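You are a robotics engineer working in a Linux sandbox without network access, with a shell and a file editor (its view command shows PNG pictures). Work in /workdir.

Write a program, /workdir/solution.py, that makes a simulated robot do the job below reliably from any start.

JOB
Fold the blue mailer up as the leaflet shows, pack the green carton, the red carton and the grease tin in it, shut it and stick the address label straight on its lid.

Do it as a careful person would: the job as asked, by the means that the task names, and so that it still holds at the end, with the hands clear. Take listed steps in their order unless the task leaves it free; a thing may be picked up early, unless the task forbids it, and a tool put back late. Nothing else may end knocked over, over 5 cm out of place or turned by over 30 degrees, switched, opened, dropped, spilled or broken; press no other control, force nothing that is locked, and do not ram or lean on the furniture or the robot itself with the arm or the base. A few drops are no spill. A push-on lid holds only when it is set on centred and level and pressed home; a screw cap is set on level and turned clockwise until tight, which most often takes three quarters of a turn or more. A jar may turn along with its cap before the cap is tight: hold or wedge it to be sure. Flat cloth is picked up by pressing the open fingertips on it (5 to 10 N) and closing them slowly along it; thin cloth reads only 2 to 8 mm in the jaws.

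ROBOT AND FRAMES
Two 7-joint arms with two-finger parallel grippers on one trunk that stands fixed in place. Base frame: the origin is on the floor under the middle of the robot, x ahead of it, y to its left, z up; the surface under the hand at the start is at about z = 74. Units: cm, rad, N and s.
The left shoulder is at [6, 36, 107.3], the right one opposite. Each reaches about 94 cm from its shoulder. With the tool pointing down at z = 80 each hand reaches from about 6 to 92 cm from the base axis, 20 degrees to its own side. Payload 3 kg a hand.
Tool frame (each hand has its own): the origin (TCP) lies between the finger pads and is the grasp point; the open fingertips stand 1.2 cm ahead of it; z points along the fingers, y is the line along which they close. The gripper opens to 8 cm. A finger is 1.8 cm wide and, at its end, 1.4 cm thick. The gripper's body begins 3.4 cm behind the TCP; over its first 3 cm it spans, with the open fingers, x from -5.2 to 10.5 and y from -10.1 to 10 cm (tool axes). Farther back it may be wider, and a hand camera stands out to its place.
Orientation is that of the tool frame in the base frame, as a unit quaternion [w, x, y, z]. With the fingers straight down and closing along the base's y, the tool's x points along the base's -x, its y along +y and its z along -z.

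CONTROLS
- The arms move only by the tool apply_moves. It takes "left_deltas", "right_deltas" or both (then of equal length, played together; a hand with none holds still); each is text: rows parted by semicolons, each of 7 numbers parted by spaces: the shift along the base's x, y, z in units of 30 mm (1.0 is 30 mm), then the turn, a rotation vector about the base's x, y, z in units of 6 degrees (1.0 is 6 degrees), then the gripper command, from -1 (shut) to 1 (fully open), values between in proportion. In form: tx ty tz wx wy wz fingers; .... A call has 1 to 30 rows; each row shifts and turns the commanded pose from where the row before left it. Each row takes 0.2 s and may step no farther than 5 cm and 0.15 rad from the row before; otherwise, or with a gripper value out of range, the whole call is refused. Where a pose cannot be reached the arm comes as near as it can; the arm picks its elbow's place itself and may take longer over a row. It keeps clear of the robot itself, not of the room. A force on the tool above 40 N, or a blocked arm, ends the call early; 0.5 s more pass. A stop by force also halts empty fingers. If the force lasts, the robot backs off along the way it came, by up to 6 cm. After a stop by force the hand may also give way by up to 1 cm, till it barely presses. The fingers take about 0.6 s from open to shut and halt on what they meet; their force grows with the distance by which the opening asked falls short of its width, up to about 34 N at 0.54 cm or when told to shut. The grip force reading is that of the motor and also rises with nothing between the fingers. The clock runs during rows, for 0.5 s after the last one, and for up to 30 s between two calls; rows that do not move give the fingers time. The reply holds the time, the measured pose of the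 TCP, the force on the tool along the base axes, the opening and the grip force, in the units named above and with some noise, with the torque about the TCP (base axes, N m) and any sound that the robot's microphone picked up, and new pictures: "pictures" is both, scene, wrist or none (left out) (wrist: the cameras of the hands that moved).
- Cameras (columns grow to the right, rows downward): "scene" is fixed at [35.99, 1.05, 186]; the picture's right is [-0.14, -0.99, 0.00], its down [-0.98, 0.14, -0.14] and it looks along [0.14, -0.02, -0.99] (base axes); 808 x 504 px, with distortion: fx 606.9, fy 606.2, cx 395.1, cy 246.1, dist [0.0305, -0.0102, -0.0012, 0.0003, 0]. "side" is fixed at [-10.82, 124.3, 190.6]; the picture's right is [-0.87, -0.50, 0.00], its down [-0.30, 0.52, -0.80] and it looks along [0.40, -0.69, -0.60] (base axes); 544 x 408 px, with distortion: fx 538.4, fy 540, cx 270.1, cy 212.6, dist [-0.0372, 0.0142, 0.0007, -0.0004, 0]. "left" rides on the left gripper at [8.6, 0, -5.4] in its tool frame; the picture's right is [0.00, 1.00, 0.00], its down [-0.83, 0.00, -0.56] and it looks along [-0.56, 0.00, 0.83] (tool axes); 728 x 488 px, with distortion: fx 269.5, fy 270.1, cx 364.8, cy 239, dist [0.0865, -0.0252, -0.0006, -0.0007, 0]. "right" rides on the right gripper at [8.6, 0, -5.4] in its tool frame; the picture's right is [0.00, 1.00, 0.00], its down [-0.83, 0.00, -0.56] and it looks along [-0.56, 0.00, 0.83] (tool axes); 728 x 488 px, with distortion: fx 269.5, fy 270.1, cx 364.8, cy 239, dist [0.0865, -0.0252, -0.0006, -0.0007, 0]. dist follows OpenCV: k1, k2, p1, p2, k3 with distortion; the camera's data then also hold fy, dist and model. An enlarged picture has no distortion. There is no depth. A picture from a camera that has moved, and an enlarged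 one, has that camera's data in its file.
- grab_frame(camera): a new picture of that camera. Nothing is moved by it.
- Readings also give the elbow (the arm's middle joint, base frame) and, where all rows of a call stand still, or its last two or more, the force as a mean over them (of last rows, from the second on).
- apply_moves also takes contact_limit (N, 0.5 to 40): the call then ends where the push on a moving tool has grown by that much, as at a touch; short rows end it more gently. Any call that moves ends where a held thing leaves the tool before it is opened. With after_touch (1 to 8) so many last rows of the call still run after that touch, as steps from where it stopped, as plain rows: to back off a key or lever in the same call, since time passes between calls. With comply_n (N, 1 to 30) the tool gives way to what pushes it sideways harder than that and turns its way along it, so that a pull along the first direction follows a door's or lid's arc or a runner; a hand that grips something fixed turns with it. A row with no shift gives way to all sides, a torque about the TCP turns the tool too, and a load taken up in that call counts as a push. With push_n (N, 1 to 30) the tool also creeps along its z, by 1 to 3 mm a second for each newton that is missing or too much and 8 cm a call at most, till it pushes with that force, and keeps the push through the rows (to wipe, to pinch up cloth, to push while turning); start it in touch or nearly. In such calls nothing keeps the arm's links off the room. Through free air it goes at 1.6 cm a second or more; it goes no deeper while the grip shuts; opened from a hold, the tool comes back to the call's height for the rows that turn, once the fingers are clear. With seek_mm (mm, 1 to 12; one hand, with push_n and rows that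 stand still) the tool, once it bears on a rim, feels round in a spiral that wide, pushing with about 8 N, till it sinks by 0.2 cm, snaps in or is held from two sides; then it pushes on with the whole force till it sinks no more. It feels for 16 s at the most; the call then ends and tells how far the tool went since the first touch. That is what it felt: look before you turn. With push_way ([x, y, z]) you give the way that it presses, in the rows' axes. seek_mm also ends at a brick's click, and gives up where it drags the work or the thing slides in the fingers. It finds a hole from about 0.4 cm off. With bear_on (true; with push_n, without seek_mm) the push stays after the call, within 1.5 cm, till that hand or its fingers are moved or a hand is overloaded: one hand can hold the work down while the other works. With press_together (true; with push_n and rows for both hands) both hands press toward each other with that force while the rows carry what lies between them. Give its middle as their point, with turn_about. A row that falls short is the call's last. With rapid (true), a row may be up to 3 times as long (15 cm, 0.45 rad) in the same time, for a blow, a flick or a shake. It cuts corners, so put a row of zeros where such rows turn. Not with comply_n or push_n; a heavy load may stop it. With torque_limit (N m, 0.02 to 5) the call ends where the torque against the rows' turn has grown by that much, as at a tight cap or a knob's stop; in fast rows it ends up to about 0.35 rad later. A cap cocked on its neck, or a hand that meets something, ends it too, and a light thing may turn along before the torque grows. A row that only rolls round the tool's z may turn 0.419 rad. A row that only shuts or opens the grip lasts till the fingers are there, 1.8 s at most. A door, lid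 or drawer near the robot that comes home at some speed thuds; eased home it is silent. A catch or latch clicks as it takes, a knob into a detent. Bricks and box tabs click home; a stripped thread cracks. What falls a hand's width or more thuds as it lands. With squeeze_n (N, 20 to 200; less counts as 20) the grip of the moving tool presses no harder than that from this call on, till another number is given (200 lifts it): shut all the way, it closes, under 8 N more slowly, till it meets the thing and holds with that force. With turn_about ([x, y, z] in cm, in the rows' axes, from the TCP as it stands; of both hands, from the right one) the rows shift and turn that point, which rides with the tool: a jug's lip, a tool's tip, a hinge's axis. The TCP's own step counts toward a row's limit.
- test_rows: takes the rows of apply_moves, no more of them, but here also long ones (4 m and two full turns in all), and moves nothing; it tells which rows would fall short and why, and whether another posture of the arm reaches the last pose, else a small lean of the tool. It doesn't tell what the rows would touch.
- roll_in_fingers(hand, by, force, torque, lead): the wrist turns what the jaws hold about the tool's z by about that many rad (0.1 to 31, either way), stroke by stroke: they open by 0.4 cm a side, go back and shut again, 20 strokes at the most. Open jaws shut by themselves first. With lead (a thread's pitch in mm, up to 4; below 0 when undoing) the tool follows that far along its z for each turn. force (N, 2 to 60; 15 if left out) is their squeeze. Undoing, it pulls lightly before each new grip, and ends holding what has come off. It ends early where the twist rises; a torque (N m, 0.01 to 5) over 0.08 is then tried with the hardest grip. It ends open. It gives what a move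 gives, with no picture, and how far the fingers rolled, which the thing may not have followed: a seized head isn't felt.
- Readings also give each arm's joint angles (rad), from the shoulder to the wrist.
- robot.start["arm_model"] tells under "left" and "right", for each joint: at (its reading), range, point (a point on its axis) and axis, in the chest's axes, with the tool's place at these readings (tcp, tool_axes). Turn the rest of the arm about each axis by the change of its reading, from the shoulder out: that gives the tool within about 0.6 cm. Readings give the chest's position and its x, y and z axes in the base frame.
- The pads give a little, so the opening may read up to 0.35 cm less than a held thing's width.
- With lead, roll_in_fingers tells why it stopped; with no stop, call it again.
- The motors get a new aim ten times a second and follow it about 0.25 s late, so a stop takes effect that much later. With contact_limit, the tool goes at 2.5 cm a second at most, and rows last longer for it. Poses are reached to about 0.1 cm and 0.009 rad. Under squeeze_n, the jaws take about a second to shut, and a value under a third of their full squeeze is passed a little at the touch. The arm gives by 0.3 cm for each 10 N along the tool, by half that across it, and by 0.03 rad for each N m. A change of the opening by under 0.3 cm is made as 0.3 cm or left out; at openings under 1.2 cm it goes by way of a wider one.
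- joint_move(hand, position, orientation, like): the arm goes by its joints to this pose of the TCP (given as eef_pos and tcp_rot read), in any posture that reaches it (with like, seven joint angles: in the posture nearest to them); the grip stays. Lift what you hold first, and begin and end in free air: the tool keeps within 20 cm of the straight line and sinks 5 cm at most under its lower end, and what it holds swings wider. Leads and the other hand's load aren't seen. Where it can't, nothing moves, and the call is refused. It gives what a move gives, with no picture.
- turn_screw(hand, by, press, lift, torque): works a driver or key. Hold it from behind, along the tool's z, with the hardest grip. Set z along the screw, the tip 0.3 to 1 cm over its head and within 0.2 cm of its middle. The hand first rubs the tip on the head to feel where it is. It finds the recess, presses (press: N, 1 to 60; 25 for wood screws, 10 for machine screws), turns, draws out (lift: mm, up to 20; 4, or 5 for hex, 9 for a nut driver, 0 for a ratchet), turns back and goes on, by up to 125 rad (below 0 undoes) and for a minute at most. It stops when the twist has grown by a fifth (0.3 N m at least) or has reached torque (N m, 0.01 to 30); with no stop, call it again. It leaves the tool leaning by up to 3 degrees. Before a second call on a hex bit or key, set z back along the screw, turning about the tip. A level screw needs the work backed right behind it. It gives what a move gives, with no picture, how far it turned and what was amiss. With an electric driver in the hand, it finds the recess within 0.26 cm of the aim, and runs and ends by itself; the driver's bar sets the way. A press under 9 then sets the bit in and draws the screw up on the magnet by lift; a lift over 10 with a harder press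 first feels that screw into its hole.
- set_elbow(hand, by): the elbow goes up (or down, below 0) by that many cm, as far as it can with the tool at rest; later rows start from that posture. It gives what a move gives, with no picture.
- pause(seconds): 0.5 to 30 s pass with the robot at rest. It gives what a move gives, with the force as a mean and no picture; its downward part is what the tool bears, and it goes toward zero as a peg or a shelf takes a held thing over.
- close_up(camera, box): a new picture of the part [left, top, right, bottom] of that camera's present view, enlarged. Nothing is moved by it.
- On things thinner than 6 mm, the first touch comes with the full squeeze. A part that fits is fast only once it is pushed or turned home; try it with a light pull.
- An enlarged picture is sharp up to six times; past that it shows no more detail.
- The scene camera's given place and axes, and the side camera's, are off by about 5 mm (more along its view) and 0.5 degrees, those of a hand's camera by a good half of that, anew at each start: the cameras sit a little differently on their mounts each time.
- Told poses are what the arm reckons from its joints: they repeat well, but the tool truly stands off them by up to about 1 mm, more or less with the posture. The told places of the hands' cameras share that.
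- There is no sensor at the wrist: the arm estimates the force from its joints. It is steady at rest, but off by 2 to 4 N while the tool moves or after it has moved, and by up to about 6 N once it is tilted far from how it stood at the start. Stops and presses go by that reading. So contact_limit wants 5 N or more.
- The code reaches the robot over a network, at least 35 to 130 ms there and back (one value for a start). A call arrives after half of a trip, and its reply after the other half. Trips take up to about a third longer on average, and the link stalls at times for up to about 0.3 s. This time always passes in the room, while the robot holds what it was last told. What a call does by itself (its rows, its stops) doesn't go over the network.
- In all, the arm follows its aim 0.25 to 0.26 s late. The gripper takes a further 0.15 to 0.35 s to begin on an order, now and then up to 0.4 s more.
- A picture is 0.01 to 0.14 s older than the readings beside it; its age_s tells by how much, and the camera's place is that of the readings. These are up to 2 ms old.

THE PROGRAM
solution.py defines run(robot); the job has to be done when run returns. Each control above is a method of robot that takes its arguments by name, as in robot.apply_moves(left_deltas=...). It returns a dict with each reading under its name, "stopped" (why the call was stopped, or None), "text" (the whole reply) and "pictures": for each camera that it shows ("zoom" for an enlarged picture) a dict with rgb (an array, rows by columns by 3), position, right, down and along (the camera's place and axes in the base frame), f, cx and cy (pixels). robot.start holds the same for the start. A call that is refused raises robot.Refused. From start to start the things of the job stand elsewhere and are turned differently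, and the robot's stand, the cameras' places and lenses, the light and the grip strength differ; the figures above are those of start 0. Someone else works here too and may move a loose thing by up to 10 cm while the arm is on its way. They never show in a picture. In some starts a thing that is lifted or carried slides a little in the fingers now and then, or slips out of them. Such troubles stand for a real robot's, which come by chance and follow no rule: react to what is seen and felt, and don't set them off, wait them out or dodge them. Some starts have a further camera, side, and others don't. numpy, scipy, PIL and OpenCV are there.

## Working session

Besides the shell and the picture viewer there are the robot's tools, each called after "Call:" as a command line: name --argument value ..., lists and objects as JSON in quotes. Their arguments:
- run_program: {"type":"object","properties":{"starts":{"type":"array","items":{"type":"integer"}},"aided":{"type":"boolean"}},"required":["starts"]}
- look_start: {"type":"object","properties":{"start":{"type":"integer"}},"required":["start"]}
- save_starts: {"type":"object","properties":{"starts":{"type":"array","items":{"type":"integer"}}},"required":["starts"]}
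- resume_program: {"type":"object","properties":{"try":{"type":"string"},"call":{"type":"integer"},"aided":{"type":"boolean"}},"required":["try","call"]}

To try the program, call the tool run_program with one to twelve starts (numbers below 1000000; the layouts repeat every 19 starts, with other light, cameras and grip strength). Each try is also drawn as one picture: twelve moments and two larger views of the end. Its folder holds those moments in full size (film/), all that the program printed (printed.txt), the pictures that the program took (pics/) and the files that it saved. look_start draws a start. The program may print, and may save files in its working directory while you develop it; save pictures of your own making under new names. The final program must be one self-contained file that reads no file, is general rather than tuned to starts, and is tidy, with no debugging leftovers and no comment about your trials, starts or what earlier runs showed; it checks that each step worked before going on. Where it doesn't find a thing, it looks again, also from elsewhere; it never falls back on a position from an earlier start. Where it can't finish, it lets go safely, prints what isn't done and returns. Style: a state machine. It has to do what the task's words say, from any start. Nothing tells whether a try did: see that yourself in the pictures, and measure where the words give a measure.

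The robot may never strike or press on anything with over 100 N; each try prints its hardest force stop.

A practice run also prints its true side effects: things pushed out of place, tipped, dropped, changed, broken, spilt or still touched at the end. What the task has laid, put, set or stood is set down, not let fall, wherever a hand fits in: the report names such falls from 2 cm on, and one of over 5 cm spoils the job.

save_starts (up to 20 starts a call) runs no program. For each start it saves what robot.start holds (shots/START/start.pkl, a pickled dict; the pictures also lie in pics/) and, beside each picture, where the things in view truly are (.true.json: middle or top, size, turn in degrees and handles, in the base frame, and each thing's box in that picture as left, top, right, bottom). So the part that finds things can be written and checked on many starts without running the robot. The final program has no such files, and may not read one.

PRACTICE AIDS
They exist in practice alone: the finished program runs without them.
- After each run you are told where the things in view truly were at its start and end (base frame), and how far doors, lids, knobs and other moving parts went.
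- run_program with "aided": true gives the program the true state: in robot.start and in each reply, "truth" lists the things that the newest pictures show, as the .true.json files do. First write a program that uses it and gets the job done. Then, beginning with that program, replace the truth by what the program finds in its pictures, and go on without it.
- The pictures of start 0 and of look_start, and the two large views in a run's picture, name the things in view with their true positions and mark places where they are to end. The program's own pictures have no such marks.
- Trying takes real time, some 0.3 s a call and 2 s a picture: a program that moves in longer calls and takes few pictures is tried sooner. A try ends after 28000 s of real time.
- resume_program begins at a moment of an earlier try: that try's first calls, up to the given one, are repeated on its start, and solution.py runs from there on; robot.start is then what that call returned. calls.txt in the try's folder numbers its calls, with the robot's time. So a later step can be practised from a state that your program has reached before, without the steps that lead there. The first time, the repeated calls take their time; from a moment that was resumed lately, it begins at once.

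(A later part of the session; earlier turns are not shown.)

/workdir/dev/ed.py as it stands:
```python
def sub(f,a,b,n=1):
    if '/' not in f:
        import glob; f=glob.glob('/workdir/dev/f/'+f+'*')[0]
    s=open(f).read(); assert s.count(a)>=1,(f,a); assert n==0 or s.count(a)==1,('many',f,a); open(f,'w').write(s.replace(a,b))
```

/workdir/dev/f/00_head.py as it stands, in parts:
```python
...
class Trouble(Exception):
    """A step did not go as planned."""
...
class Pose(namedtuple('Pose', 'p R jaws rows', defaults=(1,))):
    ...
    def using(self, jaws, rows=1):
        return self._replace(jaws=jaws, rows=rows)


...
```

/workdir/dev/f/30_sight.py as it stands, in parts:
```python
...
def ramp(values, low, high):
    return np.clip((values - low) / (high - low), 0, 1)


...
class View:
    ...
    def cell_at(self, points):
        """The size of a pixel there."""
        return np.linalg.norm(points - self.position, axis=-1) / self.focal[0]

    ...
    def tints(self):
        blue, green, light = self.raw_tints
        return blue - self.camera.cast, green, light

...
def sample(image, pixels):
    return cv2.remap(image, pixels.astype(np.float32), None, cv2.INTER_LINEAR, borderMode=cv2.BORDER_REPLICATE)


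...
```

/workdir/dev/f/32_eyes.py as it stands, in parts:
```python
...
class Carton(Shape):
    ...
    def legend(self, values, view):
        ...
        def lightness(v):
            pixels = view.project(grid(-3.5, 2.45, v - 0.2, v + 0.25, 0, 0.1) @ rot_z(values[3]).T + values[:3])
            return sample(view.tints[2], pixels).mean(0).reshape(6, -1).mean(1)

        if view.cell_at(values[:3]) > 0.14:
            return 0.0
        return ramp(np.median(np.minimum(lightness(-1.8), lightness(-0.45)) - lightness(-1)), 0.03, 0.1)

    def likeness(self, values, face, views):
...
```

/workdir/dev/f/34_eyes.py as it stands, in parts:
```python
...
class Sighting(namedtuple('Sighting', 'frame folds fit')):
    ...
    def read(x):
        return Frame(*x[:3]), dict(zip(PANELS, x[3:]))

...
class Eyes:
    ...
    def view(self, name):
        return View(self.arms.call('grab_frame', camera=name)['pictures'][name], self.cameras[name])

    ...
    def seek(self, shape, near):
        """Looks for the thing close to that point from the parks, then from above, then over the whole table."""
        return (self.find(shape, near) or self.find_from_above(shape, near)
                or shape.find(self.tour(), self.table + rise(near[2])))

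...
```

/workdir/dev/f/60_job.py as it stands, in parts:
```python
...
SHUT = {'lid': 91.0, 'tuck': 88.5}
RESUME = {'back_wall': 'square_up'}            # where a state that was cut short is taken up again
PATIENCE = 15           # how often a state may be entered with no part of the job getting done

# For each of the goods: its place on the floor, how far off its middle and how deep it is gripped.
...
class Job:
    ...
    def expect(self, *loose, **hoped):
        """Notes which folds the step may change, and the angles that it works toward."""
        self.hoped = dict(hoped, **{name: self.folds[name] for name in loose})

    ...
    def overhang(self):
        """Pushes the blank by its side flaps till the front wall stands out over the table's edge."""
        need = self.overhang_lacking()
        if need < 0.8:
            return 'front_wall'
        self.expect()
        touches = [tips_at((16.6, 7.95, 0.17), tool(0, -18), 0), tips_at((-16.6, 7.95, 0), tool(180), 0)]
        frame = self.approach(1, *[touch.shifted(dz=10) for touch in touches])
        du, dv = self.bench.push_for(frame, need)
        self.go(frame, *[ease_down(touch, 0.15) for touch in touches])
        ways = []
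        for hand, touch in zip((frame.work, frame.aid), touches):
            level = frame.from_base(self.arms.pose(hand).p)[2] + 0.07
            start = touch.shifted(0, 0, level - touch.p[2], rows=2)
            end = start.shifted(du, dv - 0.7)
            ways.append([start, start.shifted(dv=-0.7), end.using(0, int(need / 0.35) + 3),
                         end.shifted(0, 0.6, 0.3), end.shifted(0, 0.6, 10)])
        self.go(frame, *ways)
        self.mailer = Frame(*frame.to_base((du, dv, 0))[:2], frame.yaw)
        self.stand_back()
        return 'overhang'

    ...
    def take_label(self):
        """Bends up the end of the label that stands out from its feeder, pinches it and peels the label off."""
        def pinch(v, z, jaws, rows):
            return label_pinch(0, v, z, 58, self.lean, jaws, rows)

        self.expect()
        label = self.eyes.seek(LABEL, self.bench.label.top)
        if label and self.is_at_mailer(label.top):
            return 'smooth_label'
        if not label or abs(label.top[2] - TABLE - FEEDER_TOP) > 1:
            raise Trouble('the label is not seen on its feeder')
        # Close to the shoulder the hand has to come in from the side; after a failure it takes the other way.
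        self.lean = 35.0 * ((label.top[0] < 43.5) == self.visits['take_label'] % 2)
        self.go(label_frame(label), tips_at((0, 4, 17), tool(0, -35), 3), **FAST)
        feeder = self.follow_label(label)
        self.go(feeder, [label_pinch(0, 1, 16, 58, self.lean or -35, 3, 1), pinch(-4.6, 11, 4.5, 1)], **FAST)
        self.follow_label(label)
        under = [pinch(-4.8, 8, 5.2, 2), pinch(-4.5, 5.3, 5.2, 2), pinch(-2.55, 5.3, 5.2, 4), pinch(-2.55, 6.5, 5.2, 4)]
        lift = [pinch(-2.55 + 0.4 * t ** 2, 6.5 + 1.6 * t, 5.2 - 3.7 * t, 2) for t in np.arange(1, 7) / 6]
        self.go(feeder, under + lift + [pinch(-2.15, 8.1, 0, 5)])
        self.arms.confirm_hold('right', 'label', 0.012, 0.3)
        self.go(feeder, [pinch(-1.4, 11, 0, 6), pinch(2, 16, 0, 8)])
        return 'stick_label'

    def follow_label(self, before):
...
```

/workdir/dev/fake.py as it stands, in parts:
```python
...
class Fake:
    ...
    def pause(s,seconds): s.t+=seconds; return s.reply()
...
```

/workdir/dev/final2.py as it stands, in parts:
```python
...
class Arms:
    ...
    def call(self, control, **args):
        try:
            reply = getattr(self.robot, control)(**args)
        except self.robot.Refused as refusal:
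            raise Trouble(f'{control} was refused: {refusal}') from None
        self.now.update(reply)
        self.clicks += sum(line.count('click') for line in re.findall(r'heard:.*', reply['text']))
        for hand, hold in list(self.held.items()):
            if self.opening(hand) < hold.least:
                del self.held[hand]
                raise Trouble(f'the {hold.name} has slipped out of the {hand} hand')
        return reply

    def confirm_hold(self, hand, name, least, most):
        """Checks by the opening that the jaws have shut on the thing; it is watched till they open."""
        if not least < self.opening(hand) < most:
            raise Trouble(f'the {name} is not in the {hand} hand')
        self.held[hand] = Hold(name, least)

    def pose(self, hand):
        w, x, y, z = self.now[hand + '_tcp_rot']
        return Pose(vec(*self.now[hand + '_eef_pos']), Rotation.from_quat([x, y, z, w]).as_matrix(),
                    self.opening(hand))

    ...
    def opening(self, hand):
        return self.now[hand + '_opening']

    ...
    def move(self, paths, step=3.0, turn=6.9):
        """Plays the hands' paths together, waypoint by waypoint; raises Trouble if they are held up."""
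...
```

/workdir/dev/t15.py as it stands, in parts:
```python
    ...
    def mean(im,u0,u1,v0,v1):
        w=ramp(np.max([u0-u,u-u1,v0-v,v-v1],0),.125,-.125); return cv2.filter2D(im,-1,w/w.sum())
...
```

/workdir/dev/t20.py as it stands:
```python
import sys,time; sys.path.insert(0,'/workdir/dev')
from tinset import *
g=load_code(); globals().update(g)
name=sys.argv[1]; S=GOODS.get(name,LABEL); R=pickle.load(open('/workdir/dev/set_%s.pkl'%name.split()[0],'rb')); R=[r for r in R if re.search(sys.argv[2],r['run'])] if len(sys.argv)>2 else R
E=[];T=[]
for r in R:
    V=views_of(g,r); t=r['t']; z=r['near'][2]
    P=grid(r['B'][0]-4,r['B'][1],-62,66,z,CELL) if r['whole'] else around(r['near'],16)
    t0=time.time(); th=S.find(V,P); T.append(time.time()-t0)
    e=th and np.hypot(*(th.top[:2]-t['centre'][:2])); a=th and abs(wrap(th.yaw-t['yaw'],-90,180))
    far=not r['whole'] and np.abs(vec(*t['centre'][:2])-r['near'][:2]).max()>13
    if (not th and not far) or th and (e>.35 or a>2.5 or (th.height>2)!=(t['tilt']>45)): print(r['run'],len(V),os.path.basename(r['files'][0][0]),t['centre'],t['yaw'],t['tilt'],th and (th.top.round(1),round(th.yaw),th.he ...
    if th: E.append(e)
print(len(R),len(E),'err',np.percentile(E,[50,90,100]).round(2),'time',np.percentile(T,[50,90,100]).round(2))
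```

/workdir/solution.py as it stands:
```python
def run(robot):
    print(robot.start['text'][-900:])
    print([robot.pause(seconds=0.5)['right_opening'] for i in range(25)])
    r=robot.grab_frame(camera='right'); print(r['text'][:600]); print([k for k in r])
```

View /workdir/v/m1.png

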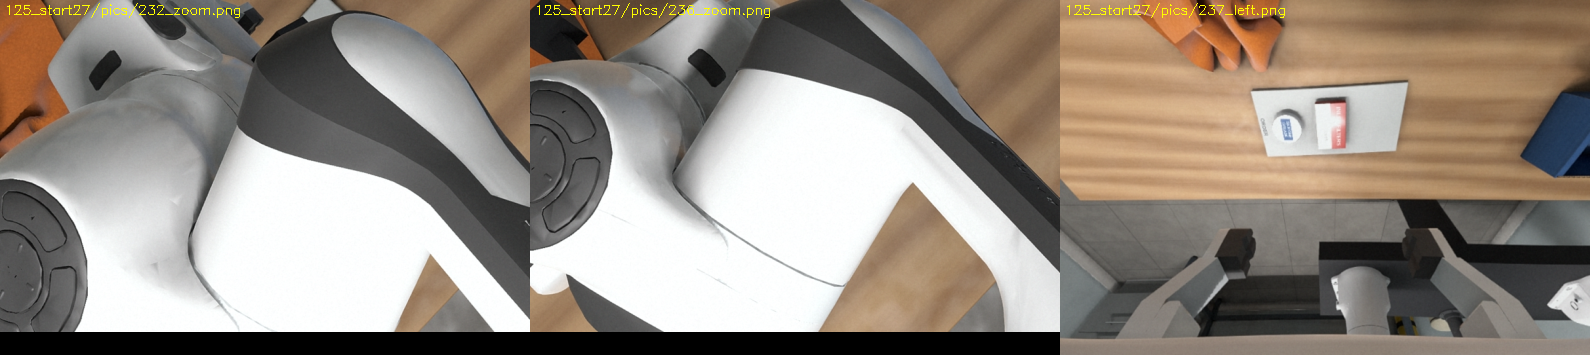

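```bash
cd /workdir; cat > /tmp/e.py <<'E'
exec(open('/workdir/dev/ed.py').read())
sub('32','''            return sample(view.tints[2], pixels).mean(0).reshape(6, -1).mean(1)

        if view.cell_at(values[:3]) > 0.14:
            return 0.0
        return ramp(np.median(np.minimum(lightness(-1.8), lightness(-0.45)) - lightness(-1)), 0.03, 0.1)
''','''            return np.log(sample(view.rgb, pixels).min(-1) + 8).mean(0).reshape(6, -1).mean(1)

        if view.cell_at(values[:3]) > 0.14:
            return 0.0
        return ramp(max(np.median(np.minimum(lightness(v - 0.8), lightness(v + 0.55)) - lightness(v))
                        for v in (-1.2, -1, -0.8)), 0.03, 0.1)
''')
sub('10','''        for hand, hold in list(self.held.items()):
            if self.opening(hand) < hold.least:
                del self.held[hand]
                raise Trouble(f'the {hold.name} has slipped out of the {hand} hand')
        return reply

    def confirm_hold(self, hand, name, least, most):
        """Checks by the opening that the jaws have shut on the thing; it is watched till they open."""
        if not least < self.opening(hand) < most:
''','''        for hand, hold in list(self.held.items()):
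            if self.is_empty(hand, hold.least):
                del self.held[hand]
                raise Trouble(f'the {hold.name} has slipped out of the {hand} hand')
        return reply

    def is_empty(self, hand, least):
        """Whether the jaws read less than that, and still do so once the hand has come to rest."""
        if self.opening(hand) < least:
            self.now.update(self.robot.pause(seconds=0.5))
        return self.opening(hand) < least

    def confirm_hold(self, hand, name, least, most):
        """Checks by the opening that the jaws have shut on the thing; it is watched till they open."""
        if self.is_empty(hand, least) or self.opening(hand) > most:
''')
sub('60','''        self.expect()
        label = self.eyes.seek(LABEL, self.bench.label.top)
''','''        self.expect()
        if self.visits['take_label'] > 1 and self.label_clings():
            return 'stick_label'
        label = self.eyes.seek(LABEL, self.bench.label.top)
''')
sub('60','''        self.arms.confirm_hold('right', 'label', 0.012, 0.3)
        self.go(feeder, [pinch(-1.4, 11, 0, 6), pinch(2, 16, 0, 8)])
        return 'stick_label'
''','''        self.arms.confirm_hold('right', 'label', *LABEL_IN_JAWS)
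        self.go(feeder, [pinch(-1.4, 11, 0, 6), pinch(2, 16, 0, 8)])
        return 'stick_label'

    def label_clings(self):
        """Shuts the jaws, and so takes hold of the label again if it is glued to a finger."""
        self.arms.move({'right': [self.arms.aim['right'].using(0, 8)]})
        with suppress(Trouble):
            self.arms.confirm_hold('right', 'label', *LABEL_IN_JAWS)
        return 'right' in self.arms.held
''')
sub('60','''RESUME = {'back_wall': 'square_up'}            # where a state that was cut short is taken up again
PATIENCE = 15           # how often a state may be entered with no part of the job getting done
''','''LABEL_IN_JAWS = (0.012, 0.3)                    # the least and the most opening

# Where a state that was cut short is taken up again.
RESUME = {'back_wall': 'square_up', 'smooth_label': 'take_label', 'inspect': 'take_label'}
PATIENCE = 15           # how often a state may be entered with no part of the job getting done
''')
E
python3 /tmp/e.py; (python3 dev/t30.py '127_start6[0-6]' > /tmp/a.txt & python3 dev/t30.py '127_start6[7-9]' >/tmp/b.txt; python3 dev/t30.py '127_start7*' >>/tmp/b.txt; wait); cat /tmp/a.txt /tmp/b.txt | grep -v '^64\|^70'; (python3 dev/t20.py 'green carton' > /tmp/g.txt &  python3 dev/t20.py 'red carton' > /tmp/r.txt; wait); cat /tmp/g.txt /tmp/r.txt | grep -v ' 180 (\| 90 (' | sed 's/np.float64//g; s/array//g' | cut -c1-150
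```

```text
66 277 red carton (47.5, 34.5, 76.4, -85.0) [48.3 30.6 76.5] -60 1.46
66 280 red carton (47.5, 34.5, 76.4, -85.0) [48.5 30.7 76.4] -60 1.46
48
67 260 red carton (57.5, 30.2, 76.4, -90.0) [63.5 31.7 76.6] -91 1.46
67 263 red carton (57.5, 30.2, 76.4, -90.0) [63.5 31.6 76.6] 269 1.46
68 210 green carton (48.3, 34.0, 76.4, -94.0) [49.5 35.2 76.4] -94 1.46
68 210 red carton (40.5, 34.6, 76.4, -94.0) [41.2 35.4 77.6] -94 1.46
68 213 red carton (40.5, 34.6, 76.4, -94.0) [41.3 35.5 77.2] -94 1.46
68 240 red carton (40.5, 34.6, 76.4, -94.0) [43.2 35.6 76.4] 85 1.46
58
71 241 red carton (49.7, 42.7, 76.4, -32.0) [51.1 42.6 76.5] -32 1.46
14
105_start22 2 212_zoom.png [50.4, 41.0, 75.6] -81.0 0 (([50.4, 40.6, 76.2]), 279, (1.46))
105_start22 2 215_zoom.png [50.4, 41.0, 75.6] -81.0 0 (([50.5, 40.6, 76.3]), -81, (1.46))
120_start43 3 239_zoom.png [51.8, 42.3, 75.6] 82.0 0 None
120_start56 3 255_zoom.png [57.6, -4.5, 75.1] 1.0 0 (([57.4, -4.8, 76.6]), 1, (1.46))
125_start22 2 200_zoom.png [50.4, 41.0, 75.6] -81.0 0 (([50.4, 40.6, 76.2]), 278, (1.46))
125_start22 3 267_zoom.png [57.9, -6.4, 75.1] 0.0 0 (([57.5, -6.4, 77.1]), -1, (1.46))
126_start31 3 220_zoom.png [56.7, 1.0, 75.1] 179.0 0 (([56.7, -1.6, 75.9]), -1, (1.46))
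252 250 err [0.12 0.23 2.55] time [0.82 1.27 1.84]
120_start46 3 236_zoom.png [58.3, 46.2, 75.6] -177.0 0 None
120_start52 3 245_zoom.png [49.6, 42.7, 75.6] -32.0 0 None
125_start24 3 308_zoom.png [57.2, 5.4, 81.9] -180.0 2 (([58.9,  5.4, 76.2]), -181, (1.46))
125_start27 3 232_zoom.png [58.3, 46.2, 75.6] -177.0 0 (([58.3, 45.7, 76.9]), 180, (1.46))
125_start27 2 236_zoom.png [58.3, 46.2, 75.6] -177.0 0 None
125_start27 5 240_scene.png [58.3, 46.2, 75.6] -177.0 0 (([58.6, 45.9, 76.8]), -177, (1.46))
126_start20 3 303_zoom.png [61.3, -4.3, 76.3] 2.0 149 (([61.7, -4.3, 75.9]), 5, (1.4600000000000006))
126_start27 3 276_zoom.png [58.3, 46.2, 75.6] -177.0 0 None
126_start31 3 262_zoom.png [55.7, -3.9, 75.9] 177.0 160 (([55.8, -3.9, 76. ]), -3, (1.4600000000000006))
229 225 err [0.1  0.2  3.77] time [0.84 1.31 2.44]
```

```bash
cd /workdir && cat dev/mk.sh && dev/mk.sh && wc -l solution.py && awk 'length>120' solution.py | wc -l && python3 -m pyflakes solution.py 2>&1 | head; python3 -c "import ast;ast.parse(open('solution.py').read());print('ok')"; diff <(cat dev/final2.py) solution.py | head -300
```

```text
#!/bin/bash
cd /workdir/dev/f; cat [0-6]*.py "$@" > /workdir/solution.py; python3 -m py_compile /workdir/solution.py
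2009 solution.py
0
python3.13: No module named pyflakes
ok
188c188
<             if self.opening(hand) < hold.least:
---
>             if self.is_empty(hand, hold.least):
192a193,198
>     def is_empty(self, hand, least):
>         """Whether the jaws read less than that, and still do so once the hand has come to rest."""
>         if self.opening(hand) < least:
>             self.now.update(self.robot.pause(seconds=0.5))
>         return self.opening(hand) < least
> 
195c201
<         if not least < self.opening(hand) < most:
---
>         if self.is_empty(hand, least) or self.opening(hand) > most:
456a463,466
>     def cell_at(self, points):
>         """The size of a pixel there."""
>         return np.linalg.norm(points - self.position, axis=-1) / self.focal[0]
> 
556,558c566
<         toward = view.position - middle
<         cell = np.linalg.norm(toward, axis=1) / view.focal[0]
<         toward, cut = unit(toward), self.side == 0
---
>         toward, cell, cut = unit(view.position - middle), view.cell_at(middle), self.side == 0
669,670c677
<         cell = np.linalg.norm(placing[1][0] - view.position) / view.focal[0]
<         total += (cv2.mean(share, mask)[0] - least) * cv2.countNonZero(mask) * cell ** 2
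---
>         total += (cv2.mean(share, mask)[0] - least) * cv2.countNonZero(mask) * view.cell_at(placing[1][0]) ** 2
763a771,776
>         if not spots:
>             return None
>         starts = [(face, max((self.guess(*spot, face) for spot in spots), key=lambda x: self.likeness(x, face, views)))
>                   for face in range(6)]
>         face_up = starts[0][1]                                  # its white half may as well lie on the other side
>         starts.append((0, face_up + (*turned(vec(0, self.HALF[1]), face_up[3]), 0, 180)))
765,767c778
<         for face in range(6) if spots else ():
<             values = max((self.guess(*spot, face) for spot in spots), key=lambda x: self.likeness(x, face, views))
<             values = values if face else self.right_way_round(values, views)
---
>         for face, values in starts:
769c780,782
<             merit = result.merit() + 20 * self.likeness(result.x, face, views) + 50 * (face == 0)
---
>             merit = result.merit() + 20 * self.likeness(result.x, face, views)
>             if face == 0:
>                 merit += 50 + 200 * sum(self.legend(result.x, view) for view in views)
791,801c804,813
<     def right_way_round(self, values, views):
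<         """Of the two ways in which a face-up carton may have its coloured half there, the one with a white half."""
<         def whiteness(x, view):
<             pixels = view.project(grid(-3.5, 3.5, -2.2, -0.3, 0, CELL) @ rot_z(x[3]).T + x[:3])
<             blue, _, light = (sample(tint, pixels) for tint in view.tints)
<             return np.percentile(light - 1.5 * np.abs(blue), 70)
< 
<         other = values + (*turned(vec(0, self.HALF[1]), values[3]), 0, 180)
<         votes = [np.clip(whiteness(values, view) - whiteness(other, view), -0.2, 0.2)
<                  * max(self.likeness(x, 0, [view]) for x in (values, other)) for view in views]
<         return values if sum(votes) > 0 else other
---
>     def legend(self, values, view):
>         """How clearly (0 to 1) a view that is sharp enough shows the dark line of words on the white half."""
>         def lightness(v):
>             pixels = view.project(grid(-3.5, 2.45, v - 0.2, v + 0.25, 0, 0.1) @ rot_z(values[3]).T + values[:3])
>             return np.log(sample(view.rgb, pixels).min(-1) + 8).mean(0).reshape(6, -1).mean(1)
> 
>         if view.cell_at(values[:3]) > 0.14:
>             return 0.0
>         return ramp(max(np.median(np.minimum(lightness(v - 0.8), lightness(v + 0.55)) - lightness(v))
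>                         for v in (-1.2, -1, -0.8)), 0.03, 0.1)
1325c1337,1340
< RESUME = {'back_wall': 'square_up'}            # where a state that was cut short is taken up again
---
> LABEL_IN_JAWS = (0.012, 0.3)                    # the least and the most opening
> 
> # Where a state that was cut short is taken up again.
> RESUME = {'back_wall': 'square_up', 'smooth_label': 'take_label', 'inspect': 'take_label'}
1863a1879,1880
>         if self.visits['take_label'] > 1 and self.label_clings():
>             return 'stick_label'
1878c1895
<         self.arms.confirm_hold('right', 'label', 0.012, 0.3)
---
>         self.arms.confirm_hold('right', 'label', *LABEL_IN_JAWS)
1880a1898,1904
> 
>     def label_clings(self):
>         """Shuts the jaws, and so takes hold of the label again if it is glued to a finger."""
>         self.arms.move({'right': [self.arms.aim['right'].using(0, 8)]})
>         with suppress(Trouble):
>             self.arms.confirm_hold('right', 'label', *LABEL_IN_JAWS)
>         return 'right' in self.arms.held
```

Call:
run_program --starts '[71,67]'

```text
start 71: the program ran to its end; ended at 762 s after 386 calls; force stops 0; side effects: none; picture: runs/129_start71/film.png
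truly, at the start (base frame, cm): blue mailer middle [51.8, -2.1, 74.1], turned -97.0 degrees; green carton middle [53.8, 49.3, 75.6], turned -32.0 degrees; blue mailer inside top [52.2, -2.1, 74.3], turned -97.0 degrees; red carton middle [49.6, 42.7, 75.6], turned -32.0 degrees; grease tin middle [45.6, 36.3, 75.6], turned -32.0 degrees; address label middle [59.1, -28.8, 81.5], turned -100.0 degrees; blue mailer right outer wall middle [50.3, -15.3, 74.1], turned to -0.0 degrees (shut 90.0, open 0.0); order board middle [49.5, 42.6, 74.4], turned -32.0 degrees; blue mailer right back ear middle [59.3, -15.0, 74.1], turned to 0.0 degrees (shut 90.0, open 0.0); blue mailer right wall top middle [49.9, -19.0, 74.1], turned to 0.0 degrees (shut 90.0, open 0.0); blue mailer back wall middle [60.9, -3.1, 74.1], turned to -0.0 degrees (shut 90.0, open 0.0); blue mailer right front ear middle [41.5, -13.0, 74.1], turned to -0.0 degrees (shut 90.0, open 0.0); blue mailer front wall middle [42.8, -1.0, 74.1], turned to 0.0 degrees (shut 90.0, open 0.0); blue mailer right inner wall middle [49.4, -22.7, 74.1], turned to 0.0 degrees (shut 90.0, open 0.0); blue mailer right lid wing middle [68.4, -15.3, 74.1], turned to 0.0 degrees (shut 90.0, open 0.0); blue mailer lid middle [69.7, -4.1, 74.1], turned to -0.0 degrees (shut 90.0, open 0.0)
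truly, at the end (base frame, cm): blue mailer middle [56.6, 0.1, 74.1], turned -88.0 degrees; green carton middle [57.3, -2.8, 75.1], turned 2.0 degrees; blue mailer inside top [57.0, 0.1, 74.3], turned -88.0 degrees; red carton middle [57.2, 3.1, 75.1], turned 2.0 degrees; grease tin middle [56.2, 0.1, 76.7], turned 150.0 degrees; address label middle [56.8, -1.9, 81.0], turned -87.0 degrees; label feeder middle [63.3, -29.5, 77.7], turned -100.0 degrees; order board middle [49.5, 42.6, 74.4], turned -32.0 degrees; teal swim shirt middle [73.7, -52.9, 77.2], its own corners (two of the hem, then the upper outer ends) [[81.6, -52.4, 74.1], [74.4, -53.3, 74.1], [68.8, -43.1, 74.1], [79.2, -60.6, 74.1]], the middle of its top edge [65.3, -50.7, 74.5], 21% lying open; blue mailer left wall top middle [56.3, 9.6, 81.1], turned to 82.6 degrees (shut 90.0, open 0.0); blue mailer right wall top middle [56.8, -9.4, 81.1], turned to 85.3 degrees (shut 90.0, open 0.0); orange towel middle [69.7, 61.0, 75.9], its own corners [[66.8, 56.2, 74.3], [61.1, 64.6, 74.3], [64.7, 65.9, 78.0], [82.1, 52.6, 74.3]], 36% lying open; blue mailer left outer wall middle [56.3, 10.0, 77.6], turned to 89.6 degrees (shut 90.0, open 0.0); blue mailer left back ear middle [59.4, 9.7, 77.4], turned to 89.5 degrees (shut 90.0, open 0.0); blue mailer right outer wall middle [56.8, -9.7, 77.6], turned to 89.6 degrees (shut 90.0, open 0.0); blue mailer left inner wall middle [56.3, 9.3, 77.7], turned to 96.8 degrees (shut 90.0, open 0.0)
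truly, parts that move: blue mailer right outer wall turns from 90 (shut) to 0 (open) degrees: -0 at the start, -0 to 90.4 on the way, 89.6 at the end; blue mailer right back ear turns from 90 (shut) to 0 (open) degrees: 0 at the start, -1.2 to 143.9 on the way, 89.5 at the end; blue mailer right wall top turns from 90 (shut) to 0 (open) degrees: 0 at the start, 0 to 95.6 on the way, 85.3 at the end; blue mailer back wall turns from 90 (shut) to 0 (open) degrees: -0 at the start, -0 to 91.1 on the way, 90.9 at the end; blue mailer right front ear turns from 90 (shut) to 0 (open) degrees: -0 at the start, -25.8 to 135.5 on the way, 89.5 at the end; blue mailer front wall turns from 90 (shut) to 0 (open) degrees: 0 at the start, 0 to 145.8 on the way, 89.4 at the end; blue mailer right inner wall turns from 90 (shut) to 0 (open) degrees: 0 at the start, 0 to 104.2 on the way, 94.1 at the end; blue mailer right lid wing turns from 90 (shut) to 0 (open) degrees: 0 at the start, 0 to 160 on the way, 94.2 at the end

start 67: the program ran to its end; ended at 749 s after 387 calls; force stops 0; side effects: none; picture: runs/129_start67/film.png
truly, at the start (base frame, cm): blue mailer middle [56.6, -2.1, 74.1], turned -100.0 degrees; green carton middle [65.3, 30.2, 75.6], turned -90.0 degrees; blue mailer inside top [57.0, -2.2, 74.3], turned -100.0 degrees; red carton middle [57.5, 30.2, 75.6], turned -90.0 degrees; grease tin middle [49.9, 30.3, 75.6], turned -90.0 degrees; address label middle [54.8, -37.3, 81.5], turned -99.0 degrees; blue mailer right outer wall middle [54.3, -15.2, 74.1], turned to -0.0 degrees (shut 90.0, open 0.0); blue mailer right back ear middle [63.3, -15.5, 74.1], turned to 0.0 degrees (shut 90.0, open 0.0); blue mailer right wall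 top middle [53.6, -18.9, 74.1], turned to 0.0 degrees (shut 90.0, open 0.0); blue mailer right front ear middle [45.6, -12.4, 74.1], turned to -0.0 degrees (shut 90.0, open 0.0); blue mailer back wall middle [65.5, -3.7, 74.1], turned to -0.0 degrees (shut 90.0, open 0.0); blue mailer right inner wall middle [52.9, -22.6, 74.1], turned to 0.0 degrees (shut 90.0, open 0.0); blue mailer front wall middle [47.6, -0.5, 74.1], turned to 0.0 degrees (shut 90.0, open 0.0); order board middle [57.3, 30.2, 74.4], turned -90.0 degrees; blue mailer right lid wing middle [72.4, -16.3, 74.1], turned to 0.0 degrees (shut 90.0, open 0.0); blue mailer lid middle [74.3, -5.2, 74.1], turned to -0.0 degrees (shut 90.0, open 0.0)
truly, at the end (base frame, cm): blue mailer middle [56.7, 0.3, 74.1], turned -89.0 degrees; blue mailer inside top [57.1, 0.3, 74.3], turned -89.0 degrees; red carton middle [57.5, 3.2, 75.1], turned 2.0 degrees; grease tin middle [56.6, 0.2, 76.7], turned 91.0 degrees; address label middle [56.7, -1.6, 81.0], turned -87.0 degrees; label feeder middle [59.1, -38.0, 77.7], turned -99.0 degrees; order board middle [57.3, 30.2, 74.4], turned -90.0 degrees; orange towel middle [74.8, 51.0, 75.9], its own corners [[71.8, 46.2, 74.3], [66.2, 54.6, 74.3], [69.7, 55.9, 78.0], [87.1, 42.5, 74.3]], 36% lying open; blue mailer left wall top middle [56.5, 9.8, 81.1], turned to 84.6 degrees (shut 90.0, open 0.0); blue mailer right wall top middle [57.0, -9.2, 81.1], turned to 87.5 degrees (shut 90.0, open 0.0); blue mailer left outer wall middle [56.5, 10.2, 77.6], turned to 89.6 degrees (shut 90.0, open 0.0); blue mailer left back ear middle [59.5, 9.9, 77.4], turned to 89.5 degrees (shut 90.0, open 0.0); blue mailer left inner wall middle [56.5, 9.4, 77.7], turned to 94.8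 degrees (shut 90.0, open 0.0); blue mailer left lid wing middle [56.7, 8.8, 78.3], turned to 94.5 degrees (shut 90.0, open 0.0); blue mailer right outer wall middle [57.0, -9.5, 77.6], turned to 89.6 degrees (shut 90.0, open 0.0); blue mailer left front ear middle [53.3, 9.7, 77.5], turned to 89.5 degrees (shut 90.0, open 0.0)
truly, parts that move: blue mailer right outer wall turns from 90 (shut) to 0 (open) degrees: -0 at the start, -0 to 90.4 on the way, 89.6 at the end; blue mailer right back ear turns from 90 (shut) to 0 (open) degrees: 0 at the start, -1.2 to 144.5 on the way, 89.5 at the end; blue mailer right wall top turns from 90 (shut) to 0 (open) degrees: 0 at the start, 0 to 98.6 on the way, 87.5 at the end; blue mailer right front ear turns from 90 (shut) to 0 (open) degrees: -0 at the start, -25 to 135.6 on the way, 89.5 at the end; blue mailer back wall turns from 90 (shut) to 0 (open) degrees: -0 at the start, -0 to 91.1 on the way, 90.9 at the end; blue mailer right inner wall turns from 90 (shut) to 0 (open) degrees: 0 at the start, 0 to 105.6 on the way, 91.9 at the end; blue mailer front wall turns from 90 (shut) to 0 (open) degrees: 0 at the start, 0 to 145.5 on the way, 89.4 at the end; blue mailer right lid wing turns from 90 (shut) to 0 (open) degrees: 0 at the start, 0 to 159.3 on the way, 93.1 at the end
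```

```bash
cd /workdir && cp solution.py dev/final3.py && for r in runs/129_start71 runs/129_start67; do echo == $r; cat $r/printed.txt | head -20; done
```

```text
== runs/129_start71
== runs/129_start67
```

View /workdir/runs/129_start71/film.png

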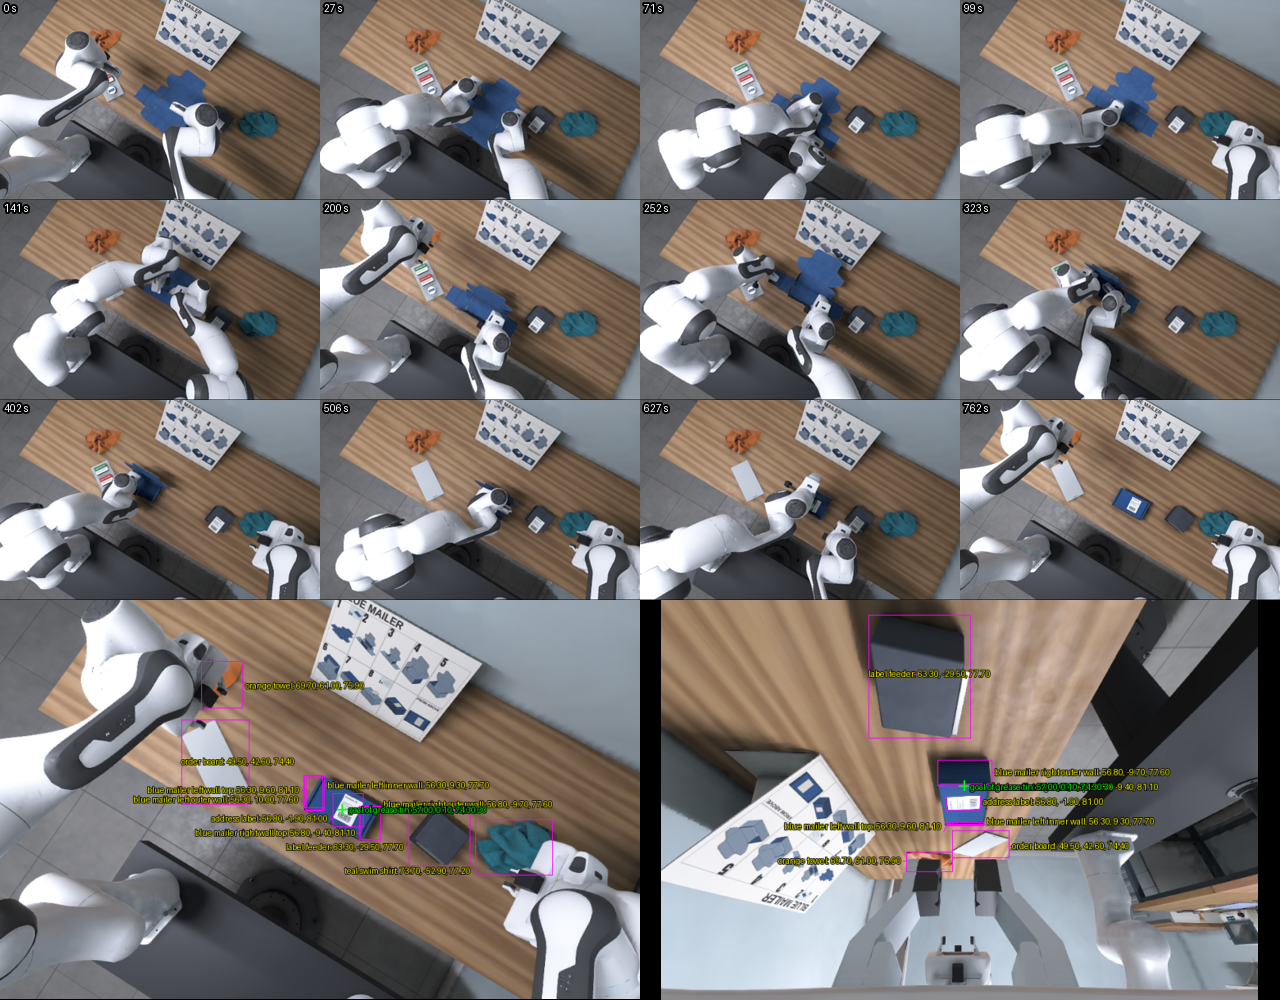

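Call:
run_program --starts '[72,73,75,76,77,78,79,80,81,82,83,84]'

```text
start 72: the program ran to its end; ended at 722 s after 372 calls; force stops 0; side effects: none; picture: runs/130_start72/film.png
truly, at the start (base frame, cm): blue mailer middle [58.1, -2.9, 74.1], turned -80.0 degrees; green carton middle [55.6, 26.8, 75.6], turned 177.0 degrees; blue mailer inside top [58.5, -2.9, 74.3], turned -80.0 degrees; red carton middle [56.0, 34.6, 75.6], turned 177.0 degrees; grease tin middle [56.4, 42.1, 75.6], turned 177.0 degrees; address label middle [64.0, -36.2, 81.5], turned -88.0 degrees; order board middle [56.0, 34.8, 74.4], turned 177.0 degrees; blue mailer left inner wall middle [54.5, 17.5, 74.1], turned to 0.0 degrees (shut 90.0, open 0.0); blue mailer left wall top middle [55.2, 13.9, 74.1], turned to 0.0 degrees (shut 90.0, open 0.0); blue mailer right front ear middle [51.4, -16.3, 74.1], turned to -0.0 degrees (shut 90.0, open 0.0); blue mailer left outer wall middle [55.8, 10.1, 74.1], turned to -0.0 degrees (shut 90.0, open 0.0); blue mailer right outer wall middle [60.4, -16.0, 74.1], turned to -0.0 degrees (shut 90.0, open 0.0); blue mailer right wall top middle [61.1, -19.8, 74.1], turned to 0.0 degrees (shut 90.0, open 0.0); blue mailer left back ear middle [64.9, 10.4, 74.1], turned to 0.0 degrees (shut 90.0, open 0.0); blue mailer front wall middle [49.2, -4.5, 74.1], turned to 0.0 degrees (shut 90.0, open 0.0); blue mailer right inner wall middle [61.7, -23.4, 74.1], turned to 0.0 degrees (shut 90.0, open 0.0)
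truly, at the end (base frame, cm): blue mailer middle [56.4, -0.2, 74.1], turned -89.0 degrees; green carton middle [57.2, -3.3, 75.1], turned -179.0 degrees; blue mailer inside top [56.8, -0.2, 74.3], turned -89.0 degrees; red carton middle [57.1, 2.8, 75.1], turned -179.0 degrees; grease tin middle [56.0, -0.2, 76.7], turned -1.0 degrees; address label middle [56.9, -2.1, 81.0], turned -87.0 degrees; label feeder middle [68.3, -36.1, 77.7], turned -88.0 degrees; order board middle [56.0, 34.8, 74.4], turned 177.0 degrees; orange towel middle [74.7, 51.0, 75.9], its own corners [[71.8, 46.2, 74.3], [66.1, 54.6, 74.3], [69.7, 55.9, 78.0], [87.1, 42.6, 74.3]], 36% lying open; blue mailer right wall top middle [56.6, -9.7, 81.1], turned to 85.7 degrees (shut 90.0, open 0.0); blue mailer left wall top middle [56.2, 9.3, 81.1], turned to 87.2 degrees (shut 90.0, open 0.0); blue mailer right outer wall middle [56.6, -10.1, 77.6], turned to 89.6 degrees (shut 90.0, open 0.0); blue mailer left outer wall middle [56.1, 9.6, 77.6], turned to 89.6 degrees (shut 90.0, open 0.0); blue mailer right inner wall middle [56.6, -9.4, 77.7], turned to 93.6 degrees (shut 90.0, open 0.0); blue mailer right back ear middle [59.7, -9.6, 77.4], turned to 89.5 degrees (shut 90.0, open 0.0); blue mailer right lid wing middle [56.8, -8.7, 78.3], turned to 94.0 degrees (shut 90.0, open 0.0)
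truly, parts that move: blue mailer left inner wall turns from 90 (shut) to 0 (open) degrees: 0 at the start, 0 to 112.4 on the way, 92.2 at the end; blue mailer left wall top turns from 90 (shut) to 0 (open) degrees: 0 at the start, -0.6 to 97.5 on the way, 87.2 at the end; blue mailer right front ear turns from 90 (shut) to 0 (open) degrees: -0 at the start, -25.7 to 132.6 on the way, 89.5 at the end; blue mailer left outer wall turns from 90 (shut) to 0 (open) degrees: -0 at the start, -0 to 90.4 on the way, 89.6 at the end; blue mailer right outer wall turns from 90 (shut) to 0 (open) degrees: -0 at the start, -0 to 90.4 on the way, 89.6 at the end; blue mailer right wall top turns from 90 (shut) to 0 (open) degrees: 0 at the start, 0 to 98.5 on the way, 85.7 at the end; blue mailer left back ear turns from 90 (shut) to 0 (open) degrees: 0 at the start, -2.9 to 136.8 on the way, 89.5 at the end; blue mailer front wall turns from 90 (shut) to 0 (open) degrees: 0 at the start, 0 to 145.8 on the way, 89.4 at the end

start 73: the program ran to its end; ended at 740 s after 384 calls; force stops 0; side effects: none; picture: runs/130_start73/film.png
truly, at the start (base frame, cm): blue mailer middle [47.3, 5.5, 74.1], turned -108.0 degrees; green carton middle [65.5, 34.0, 75.6], turned -110.0 degrees; blue mailer inside top [47.7, 5.4, 74.3], turned -108.0 degrees; red carton middle [58.2, 36.7, 75.6], turned -110.0 degrees; grease tin middle [51.1, 39.3, 75.6], turned -110.0 degrees; address label middle [53.1, -34.6, 81.5], turned -90.0 degrees; blue mailer right back ear middle [52.1, -8.7, 74.1], turned to 0.0 degrees (shut 90.0, open 0.0); blue mailer right lid wing middle [61.0, -10.8, 74.1], turned to 0.0 degrees (shut 90.0, open 0.0); blue mailer back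 wall middle [56.0, 2.7, 74.1], turned to -0.0 degrees (shut 90.0, open 0.0); blue mailer right outer wall middle [43.2, -7.1, 74.1], turned to -0.0 degrees (shut 90.0, open 0.0); blue mailer lid middle [64.5, -0.1, 74.1], turned to -0.0 degrees (shut 90.0, open 0.0); blue mailer right wall top middle [42.0, -10.7, 74.1], turned to 0.0 degrees (shut 90.0, open 0.0); blue mailer right inner wall middle [40.8, -14.2, 74.1], turned to 0.0 degrees (shut 90.0, open 0.0); blue mailer tuck flap middle [72.6, -2.7, 74.1], turned to -0.0 degrees (shut 90.0, open 0.0); blue mailer right front ear middle [35.1, -3.1, 74.1], turned to -0.0 degrees (shut 90.0, open 0.0); order board middle [58.0, 36.8, 74.4], turned -110.0 degrees
truly, at the end (base frame, cm): blue mailer middle [56.3, 0.2, 74.1], turned -87.0 degrees; green carton middle [57.1, -2.8, 75.1], turned -178.0 degrees; red carton middle [56.9, 3.3, 75.1], turned -177.0 degrees; grease tin middle [56.0, 0.2, 76.7], turned 71.0 degrees; address label middle [56.6, -1.8, 81.0], turned -86.0 degrees; label feeder middle [57.4, -34.6, 77.7], turned -90.0 degrees; order board middle [58.0, 36.8, 74.4], turned -110.0 degrees; orange towel middle [69.8, 56.0, 75.9], its own corners [[66.8, 51.2, 74.3], [61.2, 59.6, 74.3], [64.7, 60.9, 78.0], [82.1, 47.5, 74.3]], 36% lying open; blue mailer left wall top middle [55.9, 9.7, 81.1], turned to 81.5 degrees (shut 90.0, open 0.0); blue mailer right wall top middle [56.8, -9.3, 81.1], turned to 82.2 degrees (shut 90.0, open 0.0); teal swim shirt middle [73.7, -57.9, 77.2], its own corners (two of the hem, then the upper outer ends) [[81.6, -57.5, 74.1], [74.4, -58.3, 74.1], [68.8, -48.1, 74.1], [79.2, -65.6, 74.1]], the middle of its top edge [65.3, -55.7, 74.5], 21% lying open; blue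 mailer left outer wall middle [55.9, 10.0, 77.6], turned to 89.7 degrees (shut 90.0, open 0.0); blue mailer right outer wall middle [56.8, -9.7, 77.6], turned to 89.7 degrees (shut 90.0, open 0.0); blue mailer left back ear middle [58.9, 9.8, 77.4], turned to 89.5 degrees (shut 90.0, open 0.0); blue mailer left inner wall middle [55.9, 9.3, 77.8], turned to 97.8 degrees (shut 90.0, open 0.0); blue mailer left lid wing middle [56.1, 8.7, 78.3], turned to 93.9 degrees (shut 90.0, open 0.0)
truly, parts that move: blue mailer right back ear turns from 90 (shut) to 0 (open) degrees: 0 at the start, -1.2 to 145.6 on the way, 89.5 at the end; blue mailer right lid wing turns from 90 (shut) to 0 (open) degrees: 0 at the start, 0 to 157.3 on the way, 92.1 at the end; blue mailer back wall turns from 90 (shut) to 0 (open) degrees: -0 at the start, -0.1 to 91.1 on the way, 90.9 at the end; blue mailer right outer wall turns from 90 (shut) to 0 (open) degrees: -0 at the start, -0 to 90.4 on the way, 89.7 at the end; blue mailer lid turns from 90 (shut) to 0 (open) degrees: -0 at the start, -2.5 to 91.5 on the way, 91.5 at the end; blue mailer right wall top turns from 90 (shut) to 0 (open) degrees: 0 at the start, 0 to 89.5 on the way, 82.2 at the end; blue mailer right inner wall turns from 90 (shut) to 0 (open) degrees: 0 at the start, 0 to 106.7 on the way, 97.1 at the end; blue mailer tuck flap turns from 90 (shut) to 0 (open) degrees: -0 at the start, -0 to 118.2 on the way, 88.2 at the end

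start 75: the program ran to its end; ended at 751 s after 393 calls; force stops 0; side effects: none; picture: runs/130_start75/film.png
truly, at the start (base frame, cm): blue mailer middle [51.8, -6.1, 74.1], turned -64.0 degrees; green carton middle [65.1, 27.5, 75.6], turned -91.0 degrees; blue mailer inside top [52.2, -6.0, 74.3], turned -64.0 degrees; red carton middle [57.3, 27.6, 75.6], turned -91.0 degrees; grease tin middle [49.7, 27.7, 75.6], turned -91.0 degrees; address label middle [58.6, -43.2, 81.5], turned -100.0 degrees; blue mailer right outer wall middle [57.5, -18.1, 74.1], turned to -0.0 degrees (shut 90.0, open 0.0); blue mailer right wall top middle [59.2, -21.6, 74.1], turned to 0.0 degrees (shut 90.0, open 0.0); blue mailer right front ear middle [48.9, -20.8, 74.1], turned to -0.0 degrees (shut 90.0, open 0.0); blue mailer right inner wall middle [60.8, -24.9, 74.1], turned to 0.0 degrees (shut 90.0, open 0.0); order board middle [57.1, 27.6, 74.4], turned -91.0 degrees; blue mailer right back ear middle [65.1, -13.1, 74.1], turned to 0.0 degrees (shut 90.0, open 0.0); blue mailer front wall middle [43.6, -10.1, 74.1], turned to 0.0 degrees (shut 90.0, open 0.0); blue mailer back wall middle [60.0, -2.2, 74.1], turned to -0.0 degrees (shut 90.0, open 0.0); blue mailer left lid wing middle [63.2, 11.8, 74.1], turned to 0.0 degrees (shut 90.0, open 0.0); label feeder middle [62.8, -44.0, 77.7], turned -100.0 degrees
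truly, at the end (base frame, cm): blue mailer middle [56.8, -1.2, 74.1], turned -89.0 degrees; green carton middle [57.5, -4.2, 75.1], turned 1.0 degrees; blue mailer inside top [57.2, -1.2, 74.3], turned -89.0 degrees; red carton middle [57.5, 1.7, 75.1], turned 1.0 degrees; grease tin middle [56.9, -1.4, 76.7], turned 91.0 degrees; address label middle [56.9, -3.3, 81.0], turned -88.0 degrees; label feeder middle [62.8, -44.0, 77.7], turned -100.0 degrees; order board middle [57.1, 27.6, 74.4], turned -91.0 degrees; orange towel middle [74.7, 46.0, 75.9], its own corners [[71.8, 41.2, 74.3], [66.1, 49.6, 74.3], [69.7, 50.9, 78.0], [87.1, 37.6, 74.3]], 36% lying open; blue mailer right wall top middle [57.0, -10.8, 81.1], turned to 82.4 degrees (shut 90.0, open 0.0); blue mailer left wall top middle [56.5, 8.3, 81.1], turned to 81.0 degrees (shut 90.0, open 0.0); blue mailer right outer wall middle [57.0, -11.1, 77.6], turned to 89.6 degrees (shut 90.0, open 0.0); blue mailer right lid wing middle [57.1, -9.8, 78.3], turned to 92.1 degrees (shut 90.0, open 0.0); blue mailer right inner wall middle [57.0, -10.4, 77.7], turned to 97.0 degrees (shut 90.0, open 0.0); blue mailer right back ear middle [60.0, -10.7, 77.4], turned to 89.5 degrees (shut 90.0, open 0.0); blue mailer right front ear middle [53.8, -10.8, 77.5], turned to 89.5 degrees (shut 90.0, open 0.0)
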